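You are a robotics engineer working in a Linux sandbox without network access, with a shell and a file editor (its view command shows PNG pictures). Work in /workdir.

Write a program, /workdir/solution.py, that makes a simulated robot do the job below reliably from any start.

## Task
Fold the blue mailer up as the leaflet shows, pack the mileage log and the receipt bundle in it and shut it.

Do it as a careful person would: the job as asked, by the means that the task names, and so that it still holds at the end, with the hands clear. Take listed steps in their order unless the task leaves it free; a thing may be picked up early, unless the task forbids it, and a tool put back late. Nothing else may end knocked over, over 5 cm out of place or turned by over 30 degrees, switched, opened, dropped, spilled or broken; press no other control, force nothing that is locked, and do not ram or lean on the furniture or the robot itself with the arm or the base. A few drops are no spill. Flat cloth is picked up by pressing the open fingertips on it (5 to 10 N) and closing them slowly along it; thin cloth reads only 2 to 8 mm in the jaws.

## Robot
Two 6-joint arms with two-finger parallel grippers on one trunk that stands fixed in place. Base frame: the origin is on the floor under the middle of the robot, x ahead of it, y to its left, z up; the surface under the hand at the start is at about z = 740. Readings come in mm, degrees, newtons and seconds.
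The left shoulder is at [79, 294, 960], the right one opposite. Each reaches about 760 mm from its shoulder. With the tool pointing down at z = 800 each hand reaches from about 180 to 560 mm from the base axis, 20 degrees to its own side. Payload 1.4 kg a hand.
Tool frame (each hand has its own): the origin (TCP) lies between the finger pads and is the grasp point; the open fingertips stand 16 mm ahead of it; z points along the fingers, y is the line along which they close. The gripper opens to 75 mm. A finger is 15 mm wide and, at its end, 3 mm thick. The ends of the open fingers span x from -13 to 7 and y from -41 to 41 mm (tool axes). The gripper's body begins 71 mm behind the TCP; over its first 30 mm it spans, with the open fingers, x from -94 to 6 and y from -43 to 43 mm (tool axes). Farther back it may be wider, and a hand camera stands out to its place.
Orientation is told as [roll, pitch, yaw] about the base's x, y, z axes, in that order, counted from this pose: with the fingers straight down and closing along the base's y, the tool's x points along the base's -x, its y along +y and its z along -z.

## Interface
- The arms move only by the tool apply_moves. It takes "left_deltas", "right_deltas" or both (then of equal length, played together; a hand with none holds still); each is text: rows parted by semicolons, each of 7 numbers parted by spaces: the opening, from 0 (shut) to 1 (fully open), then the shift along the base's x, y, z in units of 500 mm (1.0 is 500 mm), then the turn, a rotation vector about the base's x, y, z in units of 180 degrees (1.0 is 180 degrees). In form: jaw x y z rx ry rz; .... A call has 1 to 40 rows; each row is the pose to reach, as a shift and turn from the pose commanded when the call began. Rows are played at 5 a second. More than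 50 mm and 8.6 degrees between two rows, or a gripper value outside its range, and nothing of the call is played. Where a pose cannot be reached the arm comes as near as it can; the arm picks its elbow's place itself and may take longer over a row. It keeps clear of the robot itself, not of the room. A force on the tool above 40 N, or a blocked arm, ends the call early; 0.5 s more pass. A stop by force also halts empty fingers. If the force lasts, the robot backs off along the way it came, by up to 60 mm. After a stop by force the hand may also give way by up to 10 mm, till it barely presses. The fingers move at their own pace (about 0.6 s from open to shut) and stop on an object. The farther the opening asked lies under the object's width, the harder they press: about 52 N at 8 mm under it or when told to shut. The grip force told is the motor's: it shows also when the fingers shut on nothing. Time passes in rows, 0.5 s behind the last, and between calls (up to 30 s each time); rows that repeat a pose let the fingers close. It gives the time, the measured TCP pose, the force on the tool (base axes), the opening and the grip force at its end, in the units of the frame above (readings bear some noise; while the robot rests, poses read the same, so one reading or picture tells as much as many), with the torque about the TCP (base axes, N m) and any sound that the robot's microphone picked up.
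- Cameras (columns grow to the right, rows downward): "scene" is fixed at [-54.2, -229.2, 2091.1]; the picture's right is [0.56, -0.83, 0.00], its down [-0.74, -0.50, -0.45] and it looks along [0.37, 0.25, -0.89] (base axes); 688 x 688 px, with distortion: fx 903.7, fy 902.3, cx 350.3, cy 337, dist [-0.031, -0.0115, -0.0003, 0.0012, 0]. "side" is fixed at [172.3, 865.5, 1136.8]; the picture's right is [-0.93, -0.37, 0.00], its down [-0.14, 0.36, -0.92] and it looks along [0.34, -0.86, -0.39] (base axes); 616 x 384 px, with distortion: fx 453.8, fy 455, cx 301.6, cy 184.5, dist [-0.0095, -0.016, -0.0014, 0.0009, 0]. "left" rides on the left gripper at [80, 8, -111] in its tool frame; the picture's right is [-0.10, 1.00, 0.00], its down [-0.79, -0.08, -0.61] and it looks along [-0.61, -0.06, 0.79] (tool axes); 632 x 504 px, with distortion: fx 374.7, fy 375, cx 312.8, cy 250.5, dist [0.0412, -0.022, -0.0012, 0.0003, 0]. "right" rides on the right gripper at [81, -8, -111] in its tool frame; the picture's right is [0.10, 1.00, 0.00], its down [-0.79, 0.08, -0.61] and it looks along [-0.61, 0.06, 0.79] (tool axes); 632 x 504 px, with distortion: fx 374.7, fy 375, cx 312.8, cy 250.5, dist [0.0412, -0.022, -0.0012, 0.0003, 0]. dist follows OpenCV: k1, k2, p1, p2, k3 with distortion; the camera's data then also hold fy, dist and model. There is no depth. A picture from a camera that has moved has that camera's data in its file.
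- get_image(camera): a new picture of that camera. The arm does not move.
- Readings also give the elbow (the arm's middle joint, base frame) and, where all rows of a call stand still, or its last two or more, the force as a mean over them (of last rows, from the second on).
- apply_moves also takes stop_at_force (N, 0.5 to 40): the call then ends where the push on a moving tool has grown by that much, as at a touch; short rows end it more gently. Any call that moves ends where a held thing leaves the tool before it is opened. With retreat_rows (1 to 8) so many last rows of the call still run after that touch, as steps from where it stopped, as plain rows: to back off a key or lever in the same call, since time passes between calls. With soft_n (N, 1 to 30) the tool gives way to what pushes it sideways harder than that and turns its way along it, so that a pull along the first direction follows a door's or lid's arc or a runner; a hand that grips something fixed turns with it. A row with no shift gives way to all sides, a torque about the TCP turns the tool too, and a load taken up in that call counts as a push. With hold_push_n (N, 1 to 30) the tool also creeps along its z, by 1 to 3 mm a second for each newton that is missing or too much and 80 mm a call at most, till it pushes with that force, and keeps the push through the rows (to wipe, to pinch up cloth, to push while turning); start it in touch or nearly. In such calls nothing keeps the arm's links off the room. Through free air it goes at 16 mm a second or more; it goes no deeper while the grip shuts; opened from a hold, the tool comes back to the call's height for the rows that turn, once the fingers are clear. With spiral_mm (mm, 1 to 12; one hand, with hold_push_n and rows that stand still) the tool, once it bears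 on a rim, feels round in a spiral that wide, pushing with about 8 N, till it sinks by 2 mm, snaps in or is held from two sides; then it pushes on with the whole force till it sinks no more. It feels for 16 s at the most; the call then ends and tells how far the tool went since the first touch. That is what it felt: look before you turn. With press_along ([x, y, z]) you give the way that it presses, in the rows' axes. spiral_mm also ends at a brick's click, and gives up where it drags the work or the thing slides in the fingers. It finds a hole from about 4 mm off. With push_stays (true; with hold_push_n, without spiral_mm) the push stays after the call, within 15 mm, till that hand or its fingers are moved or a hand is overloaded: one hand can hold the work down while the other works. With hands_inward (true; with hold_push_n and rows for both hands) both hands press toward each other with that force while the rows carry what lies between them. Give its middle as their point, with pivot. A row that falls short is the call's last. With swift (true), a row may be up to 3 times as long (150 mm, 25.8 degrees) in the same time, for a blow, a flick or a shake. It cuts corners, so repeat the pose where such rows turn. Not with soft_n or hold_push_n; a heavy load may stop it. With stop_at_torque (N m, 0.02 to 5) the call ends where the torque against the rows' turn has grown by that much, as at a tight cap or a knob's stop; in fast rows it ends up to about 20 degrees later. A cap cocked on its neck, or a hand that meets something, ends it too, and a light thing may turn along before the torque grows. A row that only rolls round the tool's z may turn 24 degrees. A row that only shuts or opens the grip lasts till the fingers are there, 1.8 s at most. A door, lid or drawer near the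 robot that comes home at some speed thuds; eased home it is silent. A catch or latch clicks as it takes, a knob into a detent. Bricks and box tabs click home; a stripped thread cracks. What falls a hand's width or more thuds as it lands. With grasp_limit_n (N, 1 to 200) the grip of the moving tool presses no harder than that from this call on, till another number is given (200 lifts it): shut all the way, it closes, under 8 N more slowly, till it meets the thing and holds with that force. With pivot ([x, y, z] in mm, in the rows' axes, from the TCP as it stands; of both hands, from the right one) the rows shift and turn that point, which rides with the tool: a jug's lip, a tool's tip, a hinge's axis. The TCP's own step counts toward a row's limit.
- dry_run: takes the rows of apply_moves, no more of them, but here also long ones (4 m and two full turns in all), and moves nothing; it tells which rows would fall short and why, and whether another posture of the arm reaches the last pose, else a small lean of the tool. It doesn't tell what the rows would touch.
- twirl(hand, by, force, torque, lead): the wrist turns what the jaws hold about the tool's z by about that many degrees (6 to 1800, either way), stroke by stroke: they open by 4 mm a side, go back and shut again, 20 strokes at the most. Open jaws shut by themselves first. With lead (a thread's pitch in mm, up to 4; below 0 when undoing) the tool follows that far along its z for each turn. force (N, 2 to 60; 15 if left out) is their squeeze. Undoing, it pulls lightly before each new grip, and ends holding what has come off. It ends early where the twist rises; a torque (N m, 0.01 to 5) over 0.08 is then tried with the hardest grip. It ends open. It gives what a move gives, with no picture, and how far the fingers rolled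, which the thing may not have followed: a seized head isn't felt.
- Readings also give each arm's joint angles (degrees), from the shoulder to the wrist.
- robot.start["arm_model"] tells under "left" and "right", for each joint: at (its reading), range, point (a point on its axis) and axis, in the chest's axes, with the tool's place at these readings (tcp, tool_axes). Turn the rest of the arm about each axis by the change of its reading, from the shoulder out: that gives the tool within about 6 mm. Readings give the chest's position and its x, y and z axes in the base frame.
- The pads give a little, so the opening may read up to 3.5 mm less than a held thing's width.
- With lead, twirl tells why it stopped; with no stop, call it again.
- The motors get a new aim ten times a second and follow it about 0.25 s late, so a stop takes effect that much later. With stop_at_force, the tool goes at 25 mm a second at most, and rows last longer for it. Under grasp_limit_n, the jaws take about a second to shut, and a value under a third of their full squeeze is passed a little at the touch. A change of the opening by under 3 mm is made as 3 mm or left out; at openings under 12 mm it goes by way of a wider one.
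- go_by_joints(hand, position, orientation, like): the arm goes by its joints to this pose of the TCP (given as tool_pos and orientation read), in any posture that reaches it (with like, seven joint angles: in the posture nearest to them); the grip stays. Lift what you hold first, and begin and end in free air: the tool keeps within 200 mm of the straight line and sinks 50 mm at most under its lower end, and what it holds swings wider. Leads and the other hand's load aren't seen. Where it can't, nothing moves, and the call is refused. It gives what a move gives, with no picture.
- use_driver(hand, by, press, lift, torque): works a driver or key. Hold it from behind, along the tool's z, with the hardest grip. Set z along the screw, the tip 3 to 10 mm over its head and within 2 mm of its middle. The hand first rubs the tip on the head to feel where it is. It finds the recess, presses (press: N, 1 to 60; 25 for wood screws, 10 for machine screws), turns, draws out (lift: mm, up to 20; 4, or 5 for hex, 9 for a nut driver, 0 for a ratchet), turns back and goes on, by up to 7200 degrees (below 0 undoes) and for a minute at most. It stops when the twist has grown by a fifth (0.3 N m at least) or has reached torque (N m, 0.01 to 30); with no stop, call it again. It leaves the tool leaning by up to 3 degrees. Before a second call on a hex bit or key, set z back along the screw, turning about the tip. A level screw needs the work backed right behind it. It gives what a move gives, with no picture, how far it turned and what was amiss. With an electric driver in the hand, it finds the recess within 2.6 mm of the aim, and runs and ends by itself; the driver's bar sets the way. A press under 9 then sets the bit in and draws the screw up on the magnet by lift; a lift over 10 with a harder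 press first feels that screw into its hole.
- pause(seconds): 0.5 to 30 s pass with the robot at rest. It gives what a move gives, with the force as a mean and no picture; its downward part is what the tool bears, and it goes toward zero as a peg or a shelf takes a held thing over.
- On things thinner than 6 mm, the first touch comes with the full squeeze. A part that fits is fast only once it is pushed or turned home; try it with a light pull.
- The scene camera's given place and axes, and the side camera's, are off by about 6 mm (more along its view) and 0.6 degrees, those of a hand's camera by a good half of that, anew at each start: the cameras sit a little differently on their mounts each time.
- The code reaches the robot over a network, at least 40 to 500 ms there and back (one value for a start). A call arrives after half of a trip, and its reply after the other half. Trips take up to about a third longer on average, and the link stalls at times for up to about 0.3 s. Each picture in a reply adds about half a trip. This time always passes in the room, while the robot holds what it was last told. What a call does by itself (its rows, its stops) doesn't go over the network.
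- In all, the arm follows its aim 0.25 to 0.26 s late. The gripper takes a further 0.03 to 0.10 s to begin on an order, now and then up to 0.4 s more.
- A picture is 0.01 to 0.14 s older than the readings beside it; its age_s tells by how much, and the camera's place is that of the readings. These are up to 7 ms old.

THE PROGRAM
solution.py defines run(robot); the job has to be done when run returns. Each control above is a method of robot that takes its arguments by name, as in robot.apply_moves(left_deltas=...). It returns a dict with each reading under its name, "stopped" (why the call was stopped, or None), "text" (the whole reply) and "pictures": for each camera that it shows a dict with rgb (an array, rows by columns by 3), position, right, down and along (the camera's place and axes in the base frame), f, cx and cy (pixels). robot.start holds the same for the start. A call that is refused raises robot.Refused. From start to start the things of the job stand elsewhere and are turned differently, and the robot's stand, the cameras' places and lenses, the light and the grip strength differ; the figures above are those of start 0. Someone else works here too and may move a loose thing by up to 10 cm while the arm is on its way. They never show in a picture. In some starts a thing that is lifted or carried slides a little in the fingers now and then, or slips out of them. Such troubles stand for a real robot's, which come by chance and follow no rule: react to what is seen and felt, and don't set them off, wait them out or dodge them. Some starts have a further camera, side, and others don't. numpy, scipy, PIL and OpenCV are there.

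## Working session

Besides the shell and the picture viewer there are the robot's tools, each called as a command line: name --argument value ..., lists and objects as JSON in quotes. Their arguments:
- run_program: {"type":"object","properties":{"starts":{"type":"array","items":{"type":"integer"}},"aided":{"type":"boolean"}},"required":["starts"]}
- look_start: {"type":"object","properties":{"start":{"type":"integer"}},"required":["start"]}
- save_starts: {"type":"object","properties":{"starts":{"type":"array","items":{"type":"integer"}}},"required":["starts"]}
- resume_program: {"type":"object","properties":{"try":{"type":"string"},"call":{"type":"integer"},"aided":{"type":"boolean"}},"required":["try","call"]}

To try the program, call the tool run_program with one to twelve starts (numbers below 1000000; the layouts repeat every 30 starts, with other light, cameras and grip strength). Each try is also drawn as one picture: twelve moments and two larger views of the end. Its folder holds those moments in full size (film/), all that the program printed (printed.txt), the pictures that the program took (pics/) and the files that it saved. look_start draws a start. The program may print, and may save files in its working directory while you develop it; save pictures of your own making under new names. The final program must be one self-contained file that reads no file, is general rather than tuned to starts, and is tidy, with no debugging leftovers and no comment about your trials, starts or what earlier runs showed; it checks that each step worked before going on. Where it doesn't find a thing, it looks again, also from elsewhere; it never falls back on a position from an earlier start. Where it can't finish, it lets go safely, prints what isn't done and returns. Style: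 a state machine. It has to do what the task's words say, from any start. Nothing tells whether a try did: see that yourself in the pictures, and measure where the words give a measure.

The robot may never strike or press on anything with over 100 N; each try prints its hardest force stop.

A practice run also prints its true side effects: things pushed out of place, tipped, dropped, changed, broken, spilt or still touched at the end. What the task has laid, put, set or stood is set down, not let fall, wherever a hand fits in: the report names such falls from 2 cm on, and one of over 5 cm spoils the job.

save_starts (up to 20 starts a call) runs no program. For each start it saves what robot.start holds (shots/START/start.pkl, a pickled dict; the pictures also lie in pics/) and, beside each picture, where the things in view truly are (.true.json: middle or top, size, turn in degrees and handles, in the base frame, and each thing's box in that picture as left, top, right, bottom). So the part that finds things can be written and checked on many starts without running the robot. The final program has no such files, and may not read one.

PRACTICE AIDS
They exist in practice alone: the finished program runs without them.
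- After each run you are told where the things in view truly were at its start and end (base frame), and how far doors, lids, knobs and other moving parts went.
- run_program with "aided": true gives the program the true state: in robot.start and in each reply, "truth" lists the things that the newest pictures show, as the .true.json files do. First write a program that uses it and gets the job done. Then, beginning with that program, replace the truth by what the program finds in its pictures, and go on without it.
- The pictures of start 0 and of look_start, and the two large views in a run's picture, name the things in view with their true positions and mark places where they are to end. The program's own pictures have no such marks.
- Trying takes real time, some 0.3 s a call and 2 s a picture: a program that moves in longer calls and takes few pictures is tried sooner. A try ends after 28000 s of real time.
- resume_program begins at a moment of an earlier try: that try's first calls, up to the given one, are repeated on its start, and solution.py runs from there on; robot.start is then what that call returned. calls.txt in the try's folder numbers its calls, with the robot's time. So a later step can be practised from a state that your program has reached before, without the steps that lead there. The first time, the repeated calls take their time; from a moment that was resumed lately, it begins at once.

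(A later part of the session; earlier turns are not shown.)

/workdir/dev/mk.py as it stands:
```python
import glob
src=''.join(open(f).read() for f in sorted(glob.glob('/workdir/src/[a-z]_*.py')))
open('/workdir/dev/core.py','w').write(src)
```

```bash
cd /workdir; head -c 29000 src/e_steps.py
```

```text
# ---------------------------------------------------------------- finding and holding the mailer

SURVEY = {'left': [(330, 140, 1080), (300, 320, 1060), (330, -20, 1060)],
          'right': [(300, -240, 1000), (440, -240, 1000), (370, -120, 1000), (370, -370, 1000), (270, -80, 1000)]}
# Where the mailer is put for each part of the work, so that both arms reach it.
HANDOVER = frame(rot(EZ * 55) @ rot(EY * 5), [345, 115, 950])
ALOFT = frame(rot(EZ * 86) @ rot(EY * -5) @ rot(EX * 62), [395, 25, 1155])
EAR_PLACE = {'left': flat(360, 165, 0), 'right': flat(363, 254, -21)}
ROLL_PLACE = {'left': flat(368, 160, 0), 'right': flat(365, 150, 0)}
STRIP_OFFER = {'left': flat(360, 60, 12, TABLE + 90) @ about(-48 * EY, EX * 20),
               'right': flat(360, 190, -8, TABLE + 60) @ about(80 * EY, EX * -20)}
PACKING_PLACE = flat(352, 120, 0)
# The right hand on the front wall as that lies flat, and the hands at the sides of the lid as that lies flat.
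FRONT_GRIP = aim([-WALL_X - 16, -48, CARD / 2], [cos(30), sin(30), 0], x=-EY)
FROM_SIDE = {'left': aim([0, 0, 0], [-sin(38), -cos(38), 0], x=EX)[:3, :3],
             'right': aim([0, 0, 0], [-sin(22), cos(22), 0], x=-EX)[:3, :3]}


def folded(name, angle):
    return unfolded({name: angle})[name]


class Holding(Rig):
    def viewpoints(self, hand):
        """The scene camera, and then a hand's camera from one place after another."""
        yield 'scene'
        for place in SURVEY[hand]:
            way = Way(frame(lean(0, 0, 180), place), FULL_WIDTH)
            if self.reaches(hand, way) and self.route(hand, way):
                self.go(hand, way)
                yield hand

    def find_mailer(self):
        for camera in self.viewpoints('left'):
            picture, belief = self.picture(camera), self.belief.copy()
            pose = flat(350, 100, 0)
            for reach in (400, 60):
                pose = find_outline(picture, belief.camera(picture), belief.angles(), pose[:3, 3], reach)
            belief.lay_mailer(8, 3, pose)
            belief, seen = belief.after(picture, 8 if camera == 'scene' else 25)
            if seen.met > max(25, 0.55 * seen.due):
                self.belief = belief
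                return
        raise Trouble('the mailer is nowhere to be seen')

    def calibrate(self):
        """Learns where hands and cameras truly are, from views of the flat blank."""
        behind = grid((-40, 560), (0, 280))
        leaflet = max(self.card()[:, 0].max() + 10, 480)
        self.room = np.c_[leaflet + 0.65 * behind[:, 1], behind + [0, TABLE]]
        base = self.belief.mailer()
        over = flat(np.clip(base[0, 3], 300, 360), base[1, 3], heading(base[:3, 0]) / 2)
        for hand, s in SIDE.items():
            for place, z, x in (((10, s * 20, 170), (0, -s * 0.15, -1), (-0.3, s, 0)),
                                ((30, s * 70, 110), (0.1, -s * 0.1, -1), (-1, s * 0.3, 0)),
                                ((-10, s * 30, 90), (0, -s * 0.5, -1), (0, s, 0))):
                self.go_any(hand, [Way(over @ aim(np.add(place, [0, s * 60 * k, 0]), np.add(z, [0.4 * k, -s * k, 0]), x=x))
                                   for k in (0, 0.2, 0.4, 0.6, 0.8, 1)])
                picture = self.picture(hand)
                self.belief.see_fingertips(picture)
                self.belief.fit(picture, 45)
            self.park(hand)
        if self.belief.fit(self.picture('scene'), 4).share() < 0.75:
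            raise Lost('the blank has been moved')

    def tip_on_mailer(self, hand, point=TIP):
        return put(inv(self.belief.mailer()) @ self.tool(hand), point)

    def lid(self):
        return self.belief.mailer() @ unfolded(self.belief.angles())['lid']

    def held_at(self, place, front=90):
        """The way of the hand that carries the mailer, with the base at a place."""
        return Way(place @ unfolded({'front wall': front})[self.belief.root] @ inv(self.held))

    def press_down(self):
        """The hand that has put the mailer on the table keeps it there."""
        way = self.goal[self.holder]
        if self.holder == 'left':
            self.grip('left', 16)
            self.grip('left', 0)
        self.move(hold=1, **{self.holder: [pressing(way, -8 * EZ)]})
        self.belief.expect('front wall', 89, 1.5)
        self.belief.lay_mailer(4, 2)
        self.held = None

    def shift(self, place, panel='base'):
        self.relax(self.holder)
        self.carry_with(self.holder, panel)
        self.move(**{self.holder: [self.held_at(pose) for pose in
                                   (frame(p=8 * EZ) @ self.belief.mailer(), frame(p=8 * EZ) @ place, place)]})

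    def let_go(self, hand, width=30):
        self.relax(hand)
        self.grip(hand, max(width, self.told[hand].width))
        if self.holder == hand:
            self.carry_with(None)
            self.belief.lay_mailer(3, 2)
        self.move(step=12, **{hand: [drawn_back(self.goal[hand], 70)]})

    def take_by_slot(self):
        """Puts the left fingertips into a tab's slot and spreads them."""
        def clear(R):
            return hand_gap(self.at([0, SLOT_Y, -5], R).pose, 0, TRUNK) > 25

        def tap(y):
            way = self.at([-1, y, CARD + 1.3], R, 0)
            self.move(step=6, hold=1, left=[raised(way, 7), way, pressing(way, -5 * EZ)])
            return self.tip_on_mailer('left')[2]

        R = next(filter(clear, (lean(tilt, 0, 180) for tilt in range(10, 40))), lean(40, 0, 180))
        self.go('left', self.at([0, SLOT_Y, 28], R, 0))
        self.belief.lay_mailer(2, 1)
        self.look('scene')
        self.look('left')
        level = tap(68)
        for off in (0, 1, -1, 2, -2, 3, -3, 4, -4, 5, -5):
            if tap(SLOT_Y + 1 + off) < level - 1.6:
                self.move(hold=1, left=[pressing(self.goal['left'], -14 * EZ)])
                self.grip('left', 12)
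                if self.width('left') > 4:
                    raise Trouble('the fingertips slid out of the slot')
                return self.carry_with('left')
        raise Trouble('the fingertips do not find the slot')

    def lift_blank(self):
        """Draws the blank out from under the trunk with its far end raised, clear of the leaflet."""
        start, near = self.belief.mailer(), self.card()[:, 0].min()
        out = max(0, 188 - near)
        tilt = 9 + out / 9

        def tipped(angle, ahead, height):
            return frame(p=[ahead, 0, height]) @ about([near, 0, TABLE], -angle * EY) @ start

        self.carry(tipped(0, 0, 6), tipped(tilt / 2, out / 4, 16), tipped(tilt, out, 20), step=8)
        self.carry(tipped(tilt, out, 60), tipped(5, 205 - near, 150), HANDOVER, step=15, turn=4)

    def pinch_base(self):
        R = aim([0, 0, 0], EX, x=-EY)[:3, :3]
        self.belief.loosen(Belief.PLACE, [2, 2, 2, 2, 2, 1])
        self.look('left')
        self.go('right', self.at([-125, 0, CARD / 2], R, 50))
        self.move(right=[self.at([-50, 0, CARD / 2], R, 24), self.at([-26, 0, CARD / 2], R, 24)], step=8, hold=1)
        self.grip('right', 0)
        self.carry_with('right')

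    def leave_slot(self):
        """The fingertips are wedged in the slot: rocking pries them out."""
        way = self.goal['left']
        for angle in (16, 24, 32, 40):
            self.move(step=6, hold=1, left=[raised(way._replace(pose=way.pose @ about(TIP, EX * angle)), angle / 2.4)])
            if self.width('left') > 5:
                return self.move(left=[drawn_back(self.goal['left'], 30)])
        raise Trouble('the fingertips stay in the slot')

    def pinch_lid(self):
        """The left fingers reach across the wing onto the lid."""
        grip = frame(FROM_SIDE['left'], [138, 50, CARD / 2] - FROM_SIDE['left'] @ TIP)
        self.go('left', drawn_back(Way(self.lid() @ grip, 36), 95))
        self.look('scene')
        self.look('left')
        self.move(step=10, hold=1, left=[Way(self.lid() @ grip)])
        self.grip('left', 0)
        self.carry_with('left', 'lid')

    def pinch_front(self):
        """The right fingers reach down the front wall of the finished tray."""
        R = lean(15, -90, -90)
        self.go('right', self.at([-56, -62, 85], R, 36))
        self.look('scene')
        self.look('right')
        self.move(step=10, hold=1, right=[self.at([-55, -52, 50], R), self.at([-53, -45, 24], R), self.at([-WALL_X, -42, 11], R, 20)])
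        self.grip('right', 0)
        self.carry_with('right', 'base')

    def astride(self, hand, height, width, tilt=27):
        """The fingers astride a side wall."""
        return self.at([-16 - 0.6 * (27 - tilt) + 0.3 * max(0, 25 - height), SIDE[hand] * EAR_Y, height], lean(tilt, 180, 180), width)

    # The holds that the steps ask for.

    def hold_base(self):
        """The right hand holds the base in the air, from the front."""
        if self.belief.angle('back wall') < 25:
            self.take_by_slot()
            self.lift_blank()
            self.pinch_base()
            self.leave_slot()
        else:
            self.pinch_lid()
            self.carry_with('left', 'base')
            self.carry(frame(p=40 * EZ) @ self.belief.mailer(), HANDOVER, step=15, turn=4)
            self.pinch_base()
            self.let_go('left')

    def hold_front_wall(self):
        """The right hand holds the loose front wall upright, with the base on the table."""
        def way(width):
            return Way(self.belief.mailer() @ folded('front wall', self.belief.angle('front wall')) @ FRONT_GRIP, width)

        if not self.holder:
            self.go('right', drawn_back(way(40), 75))
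            self.measure('right', 'front wall', 50, 65, 80)
            self.move(step=10, hold=1, right=[way(30)])
            self.grip('right', 0)
            self.carry_with('right', 'front wall')
            self.shift(EAR_PLACE['left'], 'front wall')
        else:
            self.move(step=15, turn=4, right=[self.held_at(frame(p=height * EZ) @ EAR_PLACE['left'], front)
                                              for height, front in ((130, 62), (55, 62), (10, 78), (0, 90))])
        self.press_down()
        self.look('scene')

    def hold_left_wall(self):
        """The left hand holds the finished left wall, with the base on the table."""
        if not self.holder:
            self.go('left', self.astride('left', 90, 34, 19))
            self.look('left')
        self.move(hold=1, left=[self.astride('left', 76, 34, 19)])
        self.move(hold=1, left=[self.astride('left', 25, 34, 19)])
        self.grip('left', 0)
        relieved = self.holder
        self.carry_with('left', 'base')
        if relieved:
            self.let_go('right', 24)
            self.park('right')
        self.shift(EAR_PLACE['right'])
        self.press_down()
        self.look('scene')

    def hold_nothing(self):
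        """The mailer stands free at its packing place."""
        self.park(*(hand for hand in HANDS if hand != self.holder))
        if np.any(np.greater(apart(self.belief.mailer(), PACKING_PLACE), (25, 10))):
            if not self.holder:
                self.pinch_front()
            self.shift(PACKING_PLACE)
        if self.holder:
            self.let_go(self.holder)
            self.park(*HANDS)
        self.look('scene')

    def hold_lid(self):
        self.hold_nothing()
        self.pinch_lid()
        self.move(left=[pressing(self.goal['left'], -3 * EZ)])

    def hold_front(self):
        self.hold_nothing()
        self.pinch_front()
        self.move(hold=1, right=[pressing(self.goal['right'], -8 * EZ)])

    # Getting clear after a trouble.

    def withdraw(self, hand):
        """Takes a hand out of whatever it is at, and parks it."""
        if hand == 'right' and self.load:
            self.put_back()
        with contextlib.suppress(Trouble):
            if hand_gap(self.tool(hand), self.width(hand), self.card()) < 20 or hand == self.holder:
                self.let_go(hand, 20)
        self.park(hand)

    def put_back(self):
        item, picked = self.load
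        self.move(step=20, right=[raised(self.goal['right'], max(0, picked.pose[2, 3] + 100 - self.goal['right'].pose[2, 3])),
                                  raised(picked, 100)])
        self.move(step=8, hold=1, right=[picked])
        self.grip('right', item.breadth + 14)
        self.load = None
        self.move(right=[raised(self.goal['right'], 70)])

    def lay_down(self):
        """Brings the carried mailer as near to the table as the hand can take it."""
        hand, front = self.holder, self.belief.angle('front wall')
        self.carry_with(hand, 'base')
        here = self.belief.mailer()
        if here[2, 3] > TABLE + 12:
            place = flat(330, 130, 55 if front < 25 else 0)
            ways = [self.held_at(frame(p=height * EZ) @ place) for height in range(200 if front < 25 else 60, -1, -10)]
            self.move(step=15, turn=4, **{hand: [self.goal[hand]] + list(itertools.takewhile(
                lambda way: self.reaches(hand, way) and put(way.pose, hand_points(0))[:, 2].min() > TABLE - 1, ways))})
        if hand == 'left' and self.told['left'].width > self.width('left') + 5:
            self.leave_slot()


# ---------------------------------------------------------------- folding the walls

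SETTING_TIME = 5  # seconds for which a crease is held, so that it keeps its fold
# How a hand leans at an ear at three fold angles; where it pushes, up the wall and out; how far it folds the ear.
EAR_PUSHES = {
    ('left', 'back'): ({-36: (52, 125, 230), 60: (56, 139, 205), 155: (64, 143, 195)}, (28, 33), 151),
    ('left', 'front'): ({0: (47, 103, 120), 60: (43, 107, 124), 155: (49, 85, 83)}, (-26, 31), 148),
    ('right', 'back'): ({-36: (67, -86, 1), 60: (46, -105, -53), 155: (44, -129, -85)}, (27, 32), 153),
    ('right', 'front'): ({0: (33, -70, -84), 60: (42, -87, -94), 155: (40, -89, -84)}, (-27, 32), 148)}


def front_wall_pose(angle):
    """Where the front wall is held while the base is turned up against it by this angle."""
    s = angle / 135
    return frame(rot(EZ * (44 + 22 * s)) @ rot(EY * (30 - 8 * s)) @ rot(EX * (33 + 16 * s)), [425, 40, 975])


class Folding(Holding):
    """A crease springs back by two fifths, so each is folded well past its place. The steps return whether they worked."""

    def present(self, pose):
        self.park('left')
        self.carry(pose, step=15, turn=4)
        self.belief.loosen(Belief.PLACE, [3, 3, 3, 2, 2, 2])

    def round_back_crease(self, place, angle, gap=0):
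        """One fingertip folds the back wall while the other comes to lie under the base, till the jaws squeeze both."""
        along, inward = fold_axes('back wall', angle)
        slope = np.interp(angle, [0, 110], [47, 12])
        upper = [WALL_X, 20, CARD / 2] + 44 * along - (CARD / 2 + gap) * inward
        width = (upper[2] + np.interp(angle, [0, 90, 125, 138], [25, 14, 10, 0])) / cos(slope)
        push = place[:3, :3] @ inward * np.interp(angle, [0, 15, 130, 145], [0, 6, 6, 3]) * (gap == 0)
        pose = place @ aim(upper, [-cos(slope), 0, sin(slope)], x=-EY, at=pad(1, width))
        return (Way(pose, width, [(push, pad(1, width))]),
                self.goal['right']._replace(loads=[(-push, put(self.held, upper))]))

    def turn_back_wall(self, place, angles, gap=0):
        """Returns the place to aim at next, which makes up for how far the arms gave way."""
        left, right = zip(*[self.round_back_crease(place, angle, gap) for angle in angles])
        self.move(left=left, right=right, step=12, turn=6, hold=1)
        lag = put(self.belief.mailer() @ inv(place) @ left[-1].pose, TIP) - put(self.tool('left'), TIP)
        return frame(p=0.7 * lag) @ place

    def fold_back_wall(self):
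        self.present(ALOFT)
        self.look('scene')
        self.go('left', drawn_back(self.round_back_crease(self.belief.mailer(), 0, 14)[0], 45))
        self.look('left')
        place = start = self.belief.mailer()
        self.turn_back_wall(place, (0,), 14)
        for angles in ((0, 15, 30), (45, 60), (75, 90), (105, 115), (130,), (138,), (148,)):
            place = self.turn_back_wall(place, angles)
            self.belief.expect('back wall', 0.6 * angles[-1], 8)
        for _ in range(2):
            lever = WALL_X - self.tip_on_mailer('left', pad(1, self.width('left')))[0]
            self.grip('left', 2 + lever * 0.5)
        self.wait(SETTING_TIME)
        self.turn_back_wall(place, (140, 125), 1)
        self.turn_back_wall(start, (110, 95, 85), 8)
        self.belief.expect('back wall', 87, 6)
        for hand in HANDS:
            self.belief.expect(hand + ' back ear', -28, 8)
        self.move(left=[drawn_back(self.goal['left'], 70)])
        self.present(front_wall_pose(0))
        self.measure('scene', 'back wall', 75, 60, 45, 25, 5)
        return self.belief.angle('back wall') > 65

    def strip_way(self, hand, outer, place=None, y=133, width=0, slant=20):
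        """A hand that pinches the side strip from its end."""
        s, place = SIDE[hand], self.belief.mailer() if place is None else place
        grip = aim([-16, s * y, CARD / 2], [sin(slant), -s * cos(slant), 0], x=-EX)
        return Way(place @ folded(hand + ' outer wall', outer) @ grip, width)

    def turn_front_wall(self, angles, strip):
        self.move(step=12, turn=5, right=[Way(front_wall_pose(a) @ inv(self.held)) for a in angles],
                  left=[Way(front_wall_pose(a) @ inv(folded('front wall', a)) @ strip) for a in angles])
        self.belief.expect('front wall', angles[-1], 5)

    def fold_front_wall(self):
        """The left hand takes the blank by its strip, the right one moves to the front wall, and they fold it between them."""
        self.present(front_wall_pose(0))
        self.look('scene')
        self.go('left', self.strip_way('left', 0, y=230, width=50, slant=0))
        self.look('left')
        self.move(step=10, hold=1, left=[self.strip_way('left', 0, y=y, width=width, slant=0) for y, width in ((185, 50), (135, 26))])
        self.grip('left', 0)
        self.hold = None
        self.carry_with('left')
        self.grip('right', 16)
        self.move(step=8, hold=1, right=[Way(self.belief.mailer() @ folded('front wall', self.belief.angle('front wall')) @ FRONT_GRIP)])
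        self.grip('right', 0)
        self.carry_with('right', 'front wall')
        strip = inv(self.belief.mailer()) @ self.goal['left'].pose
        self.turn_front_wall((10, 30, 50, 70, 90, 105, 118), strip)
        self.wait(SETTING_TIME)
        self.turn_front_wall((100, 80, 62), strip)
        self.belief.expect('back wall', 78, 6)
        self.grip('left', 30)
        self.move(step=15, left=[drawn_back(self.goal['left'], 90)])
        self.park('left')
        self.belief.loosen(Belief.PLACE, [3, 3, 3, 2, 2, 2])
        self.measure('scene', 'front wall', 50, 35, 15)
        return self.belief.angle('front wall') > 35

    def ear_way(self, hand, wall, angle, gap=0):
        leans, (up, out), _ = EAR_PUSHES[hand, wall]
        spot = [up + math.copysign(WALL_X, up), SIDE[hand] * (EAR_Y + out)]
        return self.against(f'{hand} {wall} ear', angle, spot, lean(*blend(leans, angle)), gap)

    def fold_ear(self, hand, wall):
        name = f'{hand} {wall} ear'
        self.go(hand, drawn_back(self.ear_way(hand, wall, self.belief.angle(name), 10), 35))
        self.look(hand)
        start = self.belief.angle(name)
        self.move(step=8, **{hand: [self.ear_way(hand, wall, start, 10)]
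                             + [self.ear_way(hand, wall, a) for a in np.linspace(start, EAR_PUSHES[hand, wall][2], 11)]})
        self.wait(SETTING_TIME)
        self.move(step=8, **{hand: [self.ear_way(hand, wall, 120), raised(self.ear_way(hand, wall, 85), 5),
                                    raised(self.ear_way(hand, wall, 85), 50)]})
        self.belief.expect(name, 92, 5)
        self.look(hand, [(name, 70), (name, 45), (name, start), ('back wall', self.belief.angle('back wall') - 8)])

    def fold_ears(self, hand):
        def loose():
            return [wall for wall in ('back', 'front') if self.belief.angle(f'{hand} {wall} ear') < 72]

        for wall in loose():
            self.fold_ear(hand, wall)
        self.park(hand)
        return not loose()

    def raise_strip(self, hand):
        """The other hand lifts the mailer to offer the strip, which is pinched and stood up as it is put back."""
        other, name, place = OTHER[hand], hand + ' outer wall', ROLL_PLACE[hand]
        self.relax(other)
        self.carry_with(other, 'front wall' if hand == 'left' else 'base')
        start = self.belief.mailer()
        self.move(hold=1, **{other: [self.held_at(frame(p=15 * EZ) @ start, 80), self.held_at(frame(p=70 * EZ) @ start, 58),
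                                     self.held_at(STRIP_OFFER[hand], 45)]})
        if hand == 'left':
            self.belief.expect('front wall', 50, 8)
        self.belief.loosen(Belief.PLACE, [4, 4, 4, 2, 2, 2])
        self.look('scene')
        outer = self.belief.angle(name)
        self.go(hand, self.strip_way(hand, outer, y=225, width=50))
        self.look(hand)
        here = self.belief.mailer()
        self.move(step=10, hold=1, **{hand: [self.strip_way(hand, outer, y=190, width=50), self.strip_way(hand, outer, width=24)]})
        self.grip(hand, 0)
        stages = [(between(here, place, 0.3), 55, 25), (frame(p=30 * EZ) @ place, 70, 55), (place, 78, 75), (place, 90, 88)]
        self.move(step=10, **{other: [self.held_at(pose, front) for pose, front, _ in stages],
                              hand: [self.strip_way(hand, angle, pose) for pose, _, angle in stages]})
        self.belief.expect(name, 40, 6)
        self.grip(hand, 30)
        self.move(step=15, **{hand: [drawn_back(self.goal[hand], 80)]})
        self.press_down()
        self.measure(hand, name, 20, 0)
        return self.belief.angle(name) > 22

    def right_back_wall(self):
        """Pushes the lid's left wing forward, so that the back wall stays nearly upright."""
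        def way(angle, gap=0):
            return self.against('left lid wing', 0, [155, 98], lean(45, 95, 185), gap, {'back wall': angle})

        start = self.belief.angle('back wall')
        self.go('left', drawn_back(way(start, 12), 45))
        self.move(step=10, hold=1, left=[way(start, 12)] + [way(a) for a in np.linspace(start, 100, 4)])
        self.move(step=15, left=[drawn_back(self.goal['left'], 60)])
        self.belief.expect('back wall', 89, 4)
        self.measure('left', 'back wall', 78)
        return self.belief.angle('back wall') > 81

    def roll_way(self, hand, outer, curl, width=None):
        """One fingertip curls the inner wall over while the other keeps the outer wall up."""
        s, top = SIDE[hand], min(92, max(curl / 2, curl - 12))
        poses = unfolded({hand + ' outer wall': outer, hand + ' wall top': top, hand + ' inner wall': curl - top})
        inner, wall = poses[hand + ' inner wall'], poses[hand + ' outer wall']
        upper = put(inner, [-16, s * (INNER_Y + 34), 0])
        lower = put(wall, [-16, s * (OUTER_Y + np.interp(curl, [110, 180], [42, 22])), 0])
        across = lower - upper
        slope = min(45, max(0, math.degrees(math.atan2(-across[2], s * across[1]))))
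        width = norm(across) if width is None else width
        way = self.at(upper, lean(slope, s * 90, 180) @ rot(EY * -27), width, pad(-s, width))
        push = np.interp(curl, [0, 25, 90, 150], [1.2, 3.5, 3.5, 2]) * (inner[:3, 2] * [0, curl < 90, 1])
        return pressing(way, self.belief.mailer()[:3, :3] @ push)

    def roll_strip(self, hand):
        s, turned = SIDE[hand], self.belief.mailer()[:3, :3]
        start = self.roll_way(hand, self.belief.angle(hand + ' outer wall'), 0, 30)
        self.go(hand, shifted(start, turned @ [0, s * 35, 25]))
        self.move(step=8, turn=4, hold=1, **{hand: [shifted(start, turned @ [0, s * 20, -10]), start,
                                                    self.roll_way(hand, 65, 10, 30), self.roll_way(hand, 88, 25, 45)]
                                             + [self.roll_way(hand, 90, curl) for curl in (50, 75, 90, 105, 115)]})
        self.wait(SETTING_TIME)
        self.move(step=8, turn=4, **{hand: [self.roll_way(hand, 90, curl) for curl in (135, 150)] + [self.astride(hand, 34, 24)]})

    def seat_tab(self, hand):
        """The jaws stroke down the wall, closer each time, till the tab drops into its slot."""
        clicks = self.clicks
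        for width in (10.6, 10, 9.4, 10.3, 9.7, 9, 11.2, 10.6, 10, 9.4, 8.6):
            self.move(**{hand: [self.goal[hand]._replace(width=15, loads=()), self.astride(hand, 36, 15)]})
            self.move(hold=2, **{hand: [self.astride(hand, 36, width)]})
            self.move(step=3, hold=1, **{hand: [thrusting(self.astride(hand, height, width), 8) for height in (33, 14)]})
            if self.clicks > clicks:
                break

    def press_wall_top(self, hand):
        s = SIDE[hand]
        self.grip(hand, 16)
        top = self.at([-24, s * 78, 58], lean(17, 180, 180 + s * 28), 0)
        self.move(**{hand: [self.astride(hand, 45, 26), self.astride(hand, 74, 26), raised(top, 16)]}, hold=2)
        self.move(step=6, hold=2, **{hand: [top, thrusting(top, 16)]})
        self.move(**{hand: [top, raised(top, 16)]})

    def lock_wall(self, hand):
        """Rolls the strip over the ears, till its tab clicks into the slot."""
        clicks = self.clicks
        self.roll_strip(hand)
        self.seat_tab(hand)
        self.press_wall_top(hand)
        if self.clicks > clicks:
            for name, angle in (('outer wall', 90), ('wall top', 93), ('inner wall', 87), ('front ear', 90), ('back ear', 90)):
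                self.belief.expect(f'{hand} {name}', angle, 1)
            self.belief.expect('back wall', 90, 2)
        return self.clicks > clicks


# ---------------------------------------------------------------- packing

ABOVE = np.array([-14.0, 0, 66])


class Packing(Folding):
    def in_mailer(self, level, end, off=(0, 0, 0)):
        """Where an item is let go: leaning to the front, so that the fingers stay clear of the lid."""
        return self.belief.mailer() @ frame(rot(EY * -12) @ rot(EZ * 90 * end), np.add([8, 0, CARD + level + 9], off))

    def plan_grip(self, pose, level):
        """A grip (the tool in the item's frame) with which the right hand reaches both the item and the mailer."""
        for cant, tilt, camera in itertools.product((0, 5, -5, 10, -10), (15, 5, 25, -5, 35), (0, 180)):
            grip = frame(rot(EX * cant) @ lean(tilt, camera, camera), [0, 0, 3 + abs(cant) / 3]) @ frame(p=-TIP)
            end = 1 if camera else -1
            poses = [frame(p=h * EZ) @ pose for h in (0, 70)] + [self.in_mailer(level, end), self.in_mailer(0, end, ABOVE)]
            if all(self.reaches('right', Way(pose @ grip, 70), 8) for pose in poses):
                return grip, end
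        raise Trouble('the right hand cannot reach the item')

    def see_item(self, camera, item, middle, reach, top=TABLE + TRAY + THICK, least=None):
        picture = self.picture(camera)
        pose, fit = find_item(picture, self.belief.camera(picture), item, middle, reach, top)
        return pose if fit > (least or item.least) else None

    def locate(self, item):
        for camera in self.viewpoints('right'):
            pose = self.see_item(camera, item, (430, -200), 320)
            if pose is not None:
                return pose

    def pick(self, item, pose, level):
        """Returns the grip and which way round the item is to go in."""
        for _ in range(5):
            if pose is None:
                raise Trouble(f'the {item.name} is nowhere to be seen')
            grip, end = self.plan_grip(pose, level)
            self.go('right', raised(Way(pose @ grip, FULL_WIDTH), 60))
            aimed, pose = pose, self.see_item('right', item, pose[:2, 3], 110)
            if pose is None:
                pose = self.locate(item)
                continue
            if pose[:3, 0] @ aimed[:3, 0] < 0:
                pose = pose @ flat(0, 0, 180, 0)
            if max(apart(pose, aimed)) < 15:
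                break
        else:
            raise Trouble(f'the {item.name} is not where it was seen')
        way = Way(pose @ grip)
        self.move(step=8, hold=1, right=[raised(way, 35), way])
        self.grip('right', item.breadth - 5)
        if self.reading['right_gripper_force'] < 8 or abs(self.width('right') - item.breadth) > 6:
            self.grip('right', FULL_WIDTH)
            self.move(right=[raised(way, 70)])
            raise Trouble(f'the fingers do not have the {item.name}')
        self.load = item, way
        self.move(step=12, right=[raised(way, 70)])
        return grip, end

    def lies_inside(self, item, level):
        top = TABLE + CARD + level + THICK
        return self.see_item('right', item, self.belief.mailer()[:2, 3], 30, top, item.least_packed) is not None

    def pack(self, item, level):
        pose = self.locate(item)
        if item.name in self.put_in 
```

```bash
cd /workdir; tail -c +29001 src/e_steps.py; cat src/f_machine.py; cat dev/dv.py
```

```text
and (pose is None or apart(pose, self.belief.mailer())[0] < 45):
            return True
        grip, end = self.pick(item, pose, level)
        above = Way(self.in_mailer(0, end, ABOVE) @ grip)
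        self.move(step=25, right=[Way(self.in_mailer(0, end, ABOVE - 200 * EY) @ grip)])
        self.look('scene')
        self.move(step=25, hold=1, right=[above])
        self.look('right')
        self.move(step=6, hold=1, right=[Way(self.in_mailer(level, end) @ grip)])
        self.load = None
        self.put_in.add(item.name)
        self.grip('right', item.breadth + 5)
        self.move(step=8, hold=1, right=[above])
        packed = self.lies_inside(item, level)
        self.park('right')
        return packed


# ---------------------------------------------------------------- the lid

# How the hands are turned in the lid's frame, and for each flap the point of its crease about which they work.
FROM_TOP = aim([0, 0, 0], [-cos(35), sin(35), 0], x=-EY)[:3, :3]
SHUTTING = aim([0, 0, 0], [-cos(25), -sin(25), 0], x=EY)[:3, :3]
LID_FOLDS = {'tuck flap': (FROM_TOP, np.array([TUCK_X, -12, CARD / 2]), 40),
             **{hand + ' lid wing': (FROM_SIDE[hand], np.array([145, s * WING_Y, CARD / 2]), 33) for hand, s in SIDE.items()}}


class Shutting(Packing):
    def round_crease(self, name, angle, behind):
        """One fingertip on a flap of the lid at a fold angle, the other so far behind the lid."""
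        R, spot, lever = LID_FOLDS[name]
        along, inward = fold_axes(name, angle)
        tip = spot + lever * along - CARD / 2 * inward
        width = max(tip[2] + behind, 6)
        return Way(self.lid() @ frame(R, tip - R @ pad(np.sign(R[2, 1]), width)), width)

    def fingertip(self, hand, name):
        """The pushing finger's tip from a flap's crease: along the flat flap and off it."""
        R, spot, _ = LID_FOLDS[name]
        tip = put(inv(self.lid()) @ self.tool(hand), pad(np.sign(R[2, 1]), self.width(hand))) - spot
        return np.array([tip @ PANELS[name].out, tip[2]])

    def push_flap(self, hand, name, angle, behind, force):
        """The force lags the aim: ahead of the flap it would make the fingertip slide toward the crease."""
        way = self.round_crease(name, angle, behind)
        finger = pad(np.sign(LID_FOLDS[name][0][2, 1]), way.width)
        push = self.lid()[:3, :3] @ (force * fold_axes(name, angle - 15)[1] * [1, 1, behind > 0])
        bracing = self.goal[self.holder]
        reaction = (push * [-1, -1, 0], put(inv(bracing.pose) @ way.pose, finger))
        self.move(step=12, hold=1, **{hand: [way._replace(loads=[(push, finger)])],
                                      self.holder: [bracing._replace(loads=[*bracing.loads[:1], reaction])]})

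    def push_round(self, hand, name, most):
        """Pushes a flap round, step by step as it follows. Returns the force that this takes."""
        self.go(hand, drawn_back(self.round_crease(name, -25, 0), 50))
        self.look(hand)
        self.push_flap(hand, name, -25, 0, 0)
        angle, lever, extra = 0, LID_FOLDS[name][2], 0
        for _ in range(16):
            target = min(angle + 22, most + 12)
            force = crease_moment(name, 90) / np.clip(lever, 26, 45) + extra
            self.push_flap(hand, name, target, 14, force)
            angle, lever = heading(self.fingertip(hand, name)), norm(self.fingertip(hand, name))
            extra = np.clip(extra + (target - angle) / 22, -1.5, 2)
            self.belief.expect(name, 0.6 * angle, 8)
            if angle > most:
                return force
        raise Trouble(f'the {name} does not fold')

    def fold_wing(self, hand):
        """A wing has to stay square to the lid: it is squeezed toward the lid and springs back."""
        name = hand + ' lid wing'
        force = self.push_round(hand, name, 120)
        self.push_flap(hand, name, 138, 6, force)
        self.push_flap(hand, name, 150, 0, force)
        self.grip(hand, CARD - 0.47 * self.fingertip(hand, name)[0])
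        self.wait(SETTING_TIME)
        self.push_flap(hand, name, 130, 5, force / 2)
        self.push_flap(hand, name, 85, 10, 0)
        self.move(step=10, **{hand: [drawn_back(self.goal[hand], 50)]})
        self.belief.expect(name, 91, 5)
        self.measure(hand, name, 72, 50, 10)
        return self.belief.angle(name) > 78

    def fold_tuck(self):
        """The tuck flap is folded no farther than need be: its spring is what keeps the lid shut."""
        self.push_round('right', 'tuck flap', 82)
        self.wait(SETTING_TIME)
        self.push_flap('right', 'tuck flap', 45, 14, 0)
        self.move(step=10, right=[drawn_back(self.goal['right'], 50)])
        self.belief.expect('tuck flap', 58, 8)
        self.measure('right', 'tuck flap', 35, 10)
        return self.belief.angle('tuck flap') > 32

    def astride_tuck(self, lid, tuck, slant=20, behind=0, gap=0, extra=0):
        """With the lid this far shut: one fingertip on the tuck flap, the other on or behind the lid."""
        along, inward = fold_axes('tuck flap', tuck)
        tip = [TUCK_X, 20, CARD / 2] + 34 * along - (CARD / 2 + gap) * inward
        R, width = rot(EY * slant) @ SHUTTING, tip[2] / cos(slant) + behind
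        pose = self.belief.mailer() @ unfolded({'back wall': 90, 'lid': lid})['lid']
        push = pose[:3, :3] @ (blend({0: (-3.5, 0, 0.3), 35: (-3.5, 0, 2), 60: (-2.8, 0, 2)}, lid) + extra * EZ)
        return Way(pose @ frame(R, tip - R @ pad(-1, width)), width, [] if gap else [(push, TIP)])

    def felt_lid(self):
        """How far lid and tuck flap are folded, by the fingertips that lie on them."""
        rear, front = (self.tip_on_mailer('left', pad(finger, self.width('left'))) for finger in (1, -1))
        out = rear - [WALL_X, 0, CARD / 2 + WALL_H]
        lid = heading([out[2], -out[0]]) + math.degrees(CARD / 2 / norm(out[::2]))
        out = put(inv(unfolded({'back wall': 90, 'lid': lid})['lid']), front) - [TUCK_X, 0, CARD / 2]
        return lid, heading(out[::2]) + math.degrees(CARD / 2 / norm(out[::2]))

    def on_lid(self, lid, tilt, width, force):
        """The rear fingertip on the lid."""
        R = rot(EY * (lid - tilt)) @ SHUTTING
        pose = unfolded({'back wall': 90, 'lid': lid})['lid'] @ frame(R, [LID_X + 60, 20, 0] - R @ pad(1, width))
        return pressing(Way(self.belief.mailer() @ pose, width), -force * EZ)

    def watch_lid(self, lid, tuck):
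        self.belief.lay_mailer(4, 2)
        self.belief.expect('lid', lid, 4)
        self.belief.expect('tuck flap', tuck, 6)
        self.belief.fit(self.picture('right'), 25)
        return self.belief.angle('lid'), self.belief.angle('tuck flap')

    def enter_tuck(self):
        """Turns the lid down with the tuck flap held just so far in that it passes the front wall."""
        self.go('right', self.at([-65, -175, 70], lean(30, -105, -105), 60))
        self.look('right')
        start = self.belief.angle('tuck flap')
        self.go('left', raised(self.astride_tuck(0, start, 8, 14), 35))
        self.look('left')
        target, fold, extra = 10, 122, 0
        self.move(step=8, hold=1, left=[self.astride_tuck(0, start, 8, 14, 4), self.astride_tuck(3, 85, 16, 10),
                                       self.astride_tuck(8, 105, 20, 5), self.astride_tuck(target, fold)])
        for _ in range(14):
            lid, tuck = self.watch_lid(*self.felt_lid())
            if lid > 64:
                return
            fold += 0.6 * (np.clip(tuck, 115, 123) - tuck)
            extra = np.clip(extra + (target - lid + 2) / 20, -1, 2)
            if lid < 38 or tuck > 110:
                target = min(target + 9, lid + 14, 66)
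            self.move(step=6, turn=4, hold=1, left=[self.astride_tuck(target, fold, extra=extra)])
        raise Trouble('the lid does not come down')

    def press_lid(self):
        self.move(step=6, turn=4, hold=1, left=[self.on_lid(68, 30, 42, 4), self.on_lid(70, 8, 56, 4)])
        self.move(step=5, turn=4, hold=2, left=[self.on_lid(80, 3, 56, 6), self.on_lid(90, 0, 56, 10)])
        self.wait(2 * SETTING_TIME)
        way = self.on_lid(90, 0, 56, 0)
        self.move(step=2, left=[way, raised(way, 16)])
        self.move(left=[raised(way, 60)])
        for name in ('lid', 'tuck flap'):
            self.belief.expect(name, 90, 3)

    def shut_lid(self):
        self.enter_tuck()
        self.press_lid()
        self.park('left')
        self.measure('right', 'lid', 78, 66, 54)
        self.park('right')
        self.measure('scene', 'lid', 78, 66, 54)
        return self.belief.angle('lid') > 85


# ---------------------------------------------------------------- the state machine

Step = namedtuple('Step', 'name hold work args', defaults=((),))
PLAN = [
    Step('fold up the back wall', Holding.hold_base, Folding.fold_back_wall),
    Step('fold up the front wall', Holding.hold_base, Folding.fold_front_wall),
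    Step('turn in the left ears', Holding.hold_front_wall, Folding.fold_ears, ['left']),
    Step('raise the left side', Holding.hold_front_wall, Folding.raise_strip, ['left']),
    Step('right the back wall', Holding.hold_front_wall, Folding.right_back_wall),
    Step('lock the left side', Holding.hold_front_wall, Folding.lock_wall, ['left']),
    Step('turn in the right ears', Holding.hold_left_wall, Folding.fold_ears, ['right']),
    Step('raise the right side', Holding.hold_left_wall, Folding.raise_strip, ['right']),
    Step('lock the right side', Holding.hold_left_wall, Folding.lock_wall, ['right']),
    Step('pack the mileage log', Holding.hold_nothing, Packing.pack, [ITEMS[0], 0]),
    Step('pack the receipt bundle', Holding.hold_nothing, Packing.pack, [ITEMS[1], THICK]),
    Step('fold the right wing', Holding.hold_lid, Shutting.fold_wing, ['right']),
    Step('fold the tuck flap', Holding.hold_lid, Shutting.fold_tuck),
    Step('fold the left wing', Holding.hold_front, Shutting.fold_wing, ['left']),
    Step('shut the lid', Holding.hold_nothing, Shutting.shut_lid)]
TRIES = 5


class Job(Shutting):
    """Each state returns the next one. A trouble leads to back_off, to release or, after too many, to give_up."""

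    def __init__(self, robot):
        super().__init__(robot)
        self.plan, self.troubles, self.calibrated = list(PLAN), 0, False

    def run(self, state=None):
        state = state or self.begin
        while state:
            try:
                state = state()
            except (Trouble, self.robot.Refused) as trouble:
                state = self.react(state, trouble)

    def react(self, state, trouble):
        print(f'Trouble in trying to {self.plan[0].name}: {trouble}')
        self.troubles += 1
        if self.troubles >= TRIES:
            return self.give_up
        return self.back_off if state == self.work and self.hold and not isinstance(trouble, Lost) else self.release

    def begin(self):
        self.move(step=40, turn=8, **{hand: [self.parked(hand)._replace(width=FULL_WIDTH)] for hand in HANDS})
        return self.search

    def search(self):
        if not self.calibrated:
            self.belief = Belief(self.arms)
        self.find_mailer()
        self.park(*HANDS)
        if not self.calibrated:
            self.calibrate()
            self.calibrated = True
        if self.plan[0].work == Folding.fold_front_wall and self.belief.angle('front wall') > 35:
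            self.plan.pop(0)
        return self.take_hold

    def take_hold(self):
        hold = self.plan[0].hold
        if hold != self.hold:
            self.hold = None
            hold(self)
            self.hold = hold
        return self.work

    def work(self):
        step = self.plan[0]
        if not step.work(self, *step.args):
            raise Trouble('the check fails')
        self.plan.pop(0)
        self.troubles = 0
        return self.take_hold if self.plan else self.finish

    def back_off(self):
        """The working hand gets clear, the holding one stays."""
        for hand in HANDS:
            if hand != self.holder:
                self.withdraw(hand)
        return self.take_hold

    def clear_hands(self):
        self.hold = None
        for hand in sorted(HANDS, key=lambda hand: hand == self.holder):
            with contextlib.suppress(Trouble, self.robot.Refused):
                if hand == self.holder:
                    self.lay_down()
            with contextlib.suppress(Trouble, self.robot.Refused):
                self.withdraw(hand)
        self.carry_with(None)
        if self.belief.angle('front wall') > 35 and self.belief.angle('left inner wall') < 80:
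            self.belief.expect('front wall', 66, 8)

    def release(self):
        self.clear_hands()
        return self.search

    def give_up(self):
        self.clear_hands()
        print('Not done:', ', '.join(step.name for step in self.plan))

    def finish(self):
        print('The mailer is folded, packed and shut.')


def run(robot):
    Job(robot).run()
from core import *
import pickle,os,time,glob,traceback
np.set_printoptions(precision=1,suppress=True,linewidth=200)
FAKE=False
def short(n): return ''.join(w[0] for w in n.split())
TAGS='bw fw lears lraise rbw llock rears rraise rlock log bundle rwing tuck lwing shut'.split()
class Spy:
    """logs truth and odd texts"""
    def __init__(s,robot): s.calls=0; s.robot=robot; s.Refused=robot.Refused; s.start=robot.start; s.truth={}; s.fresh=[]; s.take(robot.start,True)
    def take(s,r,quiet=False):
        if r.get('truth'):
            s.fresh=[t['name'].replace('blue mailer ','') for t in r['truth']]; s.truth.update(zip(s.fresh,r['truth']))
        if 'left_tool_pos' in r:
            s.r=r; extra=[l[:150].replace('; the commanded pose is now the measured one','').replace('the held thing left the tool','LEFT') for l in r['text'].split('\n') if l and not l.startswith(('t:','left_','right_','chest','left joints','right joints'))]
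            if extra and not quiet: print('   >>',r['t'],extra)
        elif 'heard' in str(r.get('text')): print('   >> (pic)',[l for l in r['text'].split('\n') if 'heard' in l])
        return r
    def __getattr__(s,n):
        f=getattr(s.robot,n)
        def call(**k):
            s.calls+=1; return s.take(f(**k))
        return call
    def angles(s):
        m=s.truth.get('blue mailer')
        if not m: return ''
        return f"box {np.round(m['centre']).astype(int).tolist()} {m['yaw']+90:.0f} tilt {m['tilt']} "+' '.join(f"{short(n)}={s.truth[n]['now']:.0f}" for n in CREASES if n in s.fresh and abs(s.truth[n]['now'])>.9)
class Dev(Job):
    until=None
    def __init__(s,robot):
        s.n=0; s.spy=Spy(robot); super().__init__(s.spy)
    def dump(s,data,cam,tag,**more):
        s.n+=1
        pickle.dump(dict(data,cam=cam,tag=tag,read={k:v for k,v in s.reading.items() if k not in('pictures','truth','text')},truth=dict(s.spy.truth),fresh=s.spy.fresh,x=s.belief.x.copy(),cov=s.belief.cov.copy(),slack=s.belief.slack.copy(),anchor=s.belief.anchor.copy(),root=s.belief.root,**more),open(f'snap_{s.n:03d}_{cam}.pkl','wb'))
    def picture(s,camera,tag=''):
        pic=super().picture(camera)
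        s.dump(dict(rgb=pic.rgb,position=pic.pose[:3,3],right=pic.pose[:3,0],down=pic.pose[:3,1],along=pic.pose[:3,2],f=pic.focal[0],fy=pic.focal[1],cx=pic.centre[0],cy=pic.centre[1],dist=pic.dist),camera,tag,hidden=np.packbits(pic.hidden),joints=pic.joints,mount=pic.mount,width=pic.width,own=True); return pic
    def look(s,camera,*a,**k):
        seen=None
        try: seen=super().look(camera,*a,**k); return seen
        finally:
            B=s.belief.mailer(); T=s.spy.truth
            err=' '.join(f"{short(n)}{s.belief.angle(n)-T[n]['now']:+.0f}" for n in CREASES if n in s.spy.fresh and abs(s.belief.angle(n)-T[n]['now'])>7)
            print(f"  look {s.n} {camera} {seen.met if seen else '-'}/{seen.due if seen else '-'} at {put(B,[0,0,1.5])} {heading(B[:3,0]):.0f} tilt {np.degrees(np.arccos(min(1,B[2,2]))):.0f}",' '.join(f'{short(n)}={a:.0f}' for n,a in s.belief.angles().items() if abs(a)>2),'| TRUE',s.spy.angles(),'| ERR '+err if err else '')
    def snap(s,tag,*cams):
        for c in cams or('side',):
            try: s.dump(s.listen(s.spy.get_image(camera=c))['pictures'][c],c,tag)
            except s.robot.Refused: pass
        print(f"[{tag}] t={s.reading['t']:.0f}",s.spy.angles())
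    def peek(s,cam='side'): s.listen(s.spy.get_image(camera=cam))
    def say(s,tag,*hands,at=TIP):
        o=''; B=s.belief.mailer()
        for h in hands: o+=f" | {h[0].upper()} tip {put(inv(B)@s.tool(h),at)} F {B[:3,:3].T@np.array(s.reading.get(h+'_mean force',s.reading[h+'_ft_force']))} w {s.width(h)}"
        print(f' {tag}',s.spy.angles(),o)
    def trust(s):
        for n in CREASES:
            if n in s.spy.truth: s.belief.expect(n,s.spy.truth[n]['now'],1)
    def tag(s): return TAGS[len(PLAN)-len(s.plan)] if s.plan else 'end'
    def work(s):
        tag=s.tag(); s.save('pre_'+tag)
        nxt=super().work(); s.snap(tag,'scene')
        return None if tag==s.until else nxt
    def search(s):
        nxt=super().search(); s.save('search_'+s.tag()); return nxt
    def react(s,state,trouble):
        print('!!',s.tag(),state.__name__,'>'.join(f.name for f in traceback.extract_tb(trouble.__traceback__)[1:]),'call',s.spy.calls,'snap',s.n+1)
        s.snap('TROUBLE','scene','left','right','side'); s.save(f'trouble{s.spy.calls}')
        return super().react(state,trouble)
    def save(s,tag):
        if os.path.exists(f'state_{tag}.pkl'): tag+=f'_{s.spy.calls}'
        d={k:v for k,v in s.__dict__.items() if k not in('robot','spy','until') and not callable(v)}; d['reading']={k:v for k,v in s.reading.items() if k!='pictures'}
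        d['plan']=len(s.plan); d['hold']=s.hold and s.hold.__name__
        pickle.dump((d,s.spy.calls,s.spy.truth),open(f'state_{tag}.pkl','wb')); print('CP',tag,'call',s.spy.calls,'t',s.reading['t'])
    @classmethod
    def load(cls,robot,run,tag):
        s=cls.__new__(cls); s.robot=s.spy=Spy(robot); Job.__init__(s,s.spy)
        d,s.spy.calls,s.spy.truth=pickle.load(open(glob.glob(f'/workdir/runs/{run}*/state_{tag}.pkl')[0],'rb')); s.__dict__.update(d)
        s.plan=PLAN[len(PLAN)-d['plan']:]; s.hold=d['hold'] and getattr(Holding,d['hold'])
        return s
```

```bash
cd /workdir/dev; python3 mk.py; cat allfake.sh; time ./allfake.sh 2>&1 | grep -v 'LEAFLET\|LIMIT' | tail -40; cat ../lg
```

```text
#!/bin/bash
one(){ echo "$1: $(python3 fake.py $1 2>&1 | grep -v '^  \|^Traceback\|^cpu\| t=[0-9]' | uniq | tail -${T:-8} | cut -c1-130 | tr '\n' '|')"; }
export -f one; echo ${@:-$(seq 0 29)} | tr ' ' '\n' | xargs -P2 -I{} bash -c 'one {}' | sort -n
#!/bin/bash
n=$(ls -d /workdir/runs/* | tail -1 | sed 's/.*runs\///; s/_.*//'); n=${1:-$n}
for d in /workdir/runs/${n}_*; do echo $d; grep -v '^CP' $d/log.txt | sed -E "${S:-s/^$//}" | cut -c1-${W:-210}; grep '^CP' $d/log.txt | awk '{printf "%s=%s ",$2,$4}'; echo; done
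real	1m31.282s
user	2m59.458s
sys	0m1.368s
```

```bash
cd /workdir/dev; ./allfake.sh 2>&1 | tr '|' '\n' | grep -v 'LEAFLET\|LIMIT' | sort | uniq -c | sort -rn | head -20
```

```text
     30 The mailer is folded, packed and shut.
     30 
      1 TRUNK lift_blank left 20
      1 TRUNK lift_blank left 16
      1 4: TRUNK take_by_slot left 16
      1 23: TRUNK lift_blank left 20
```

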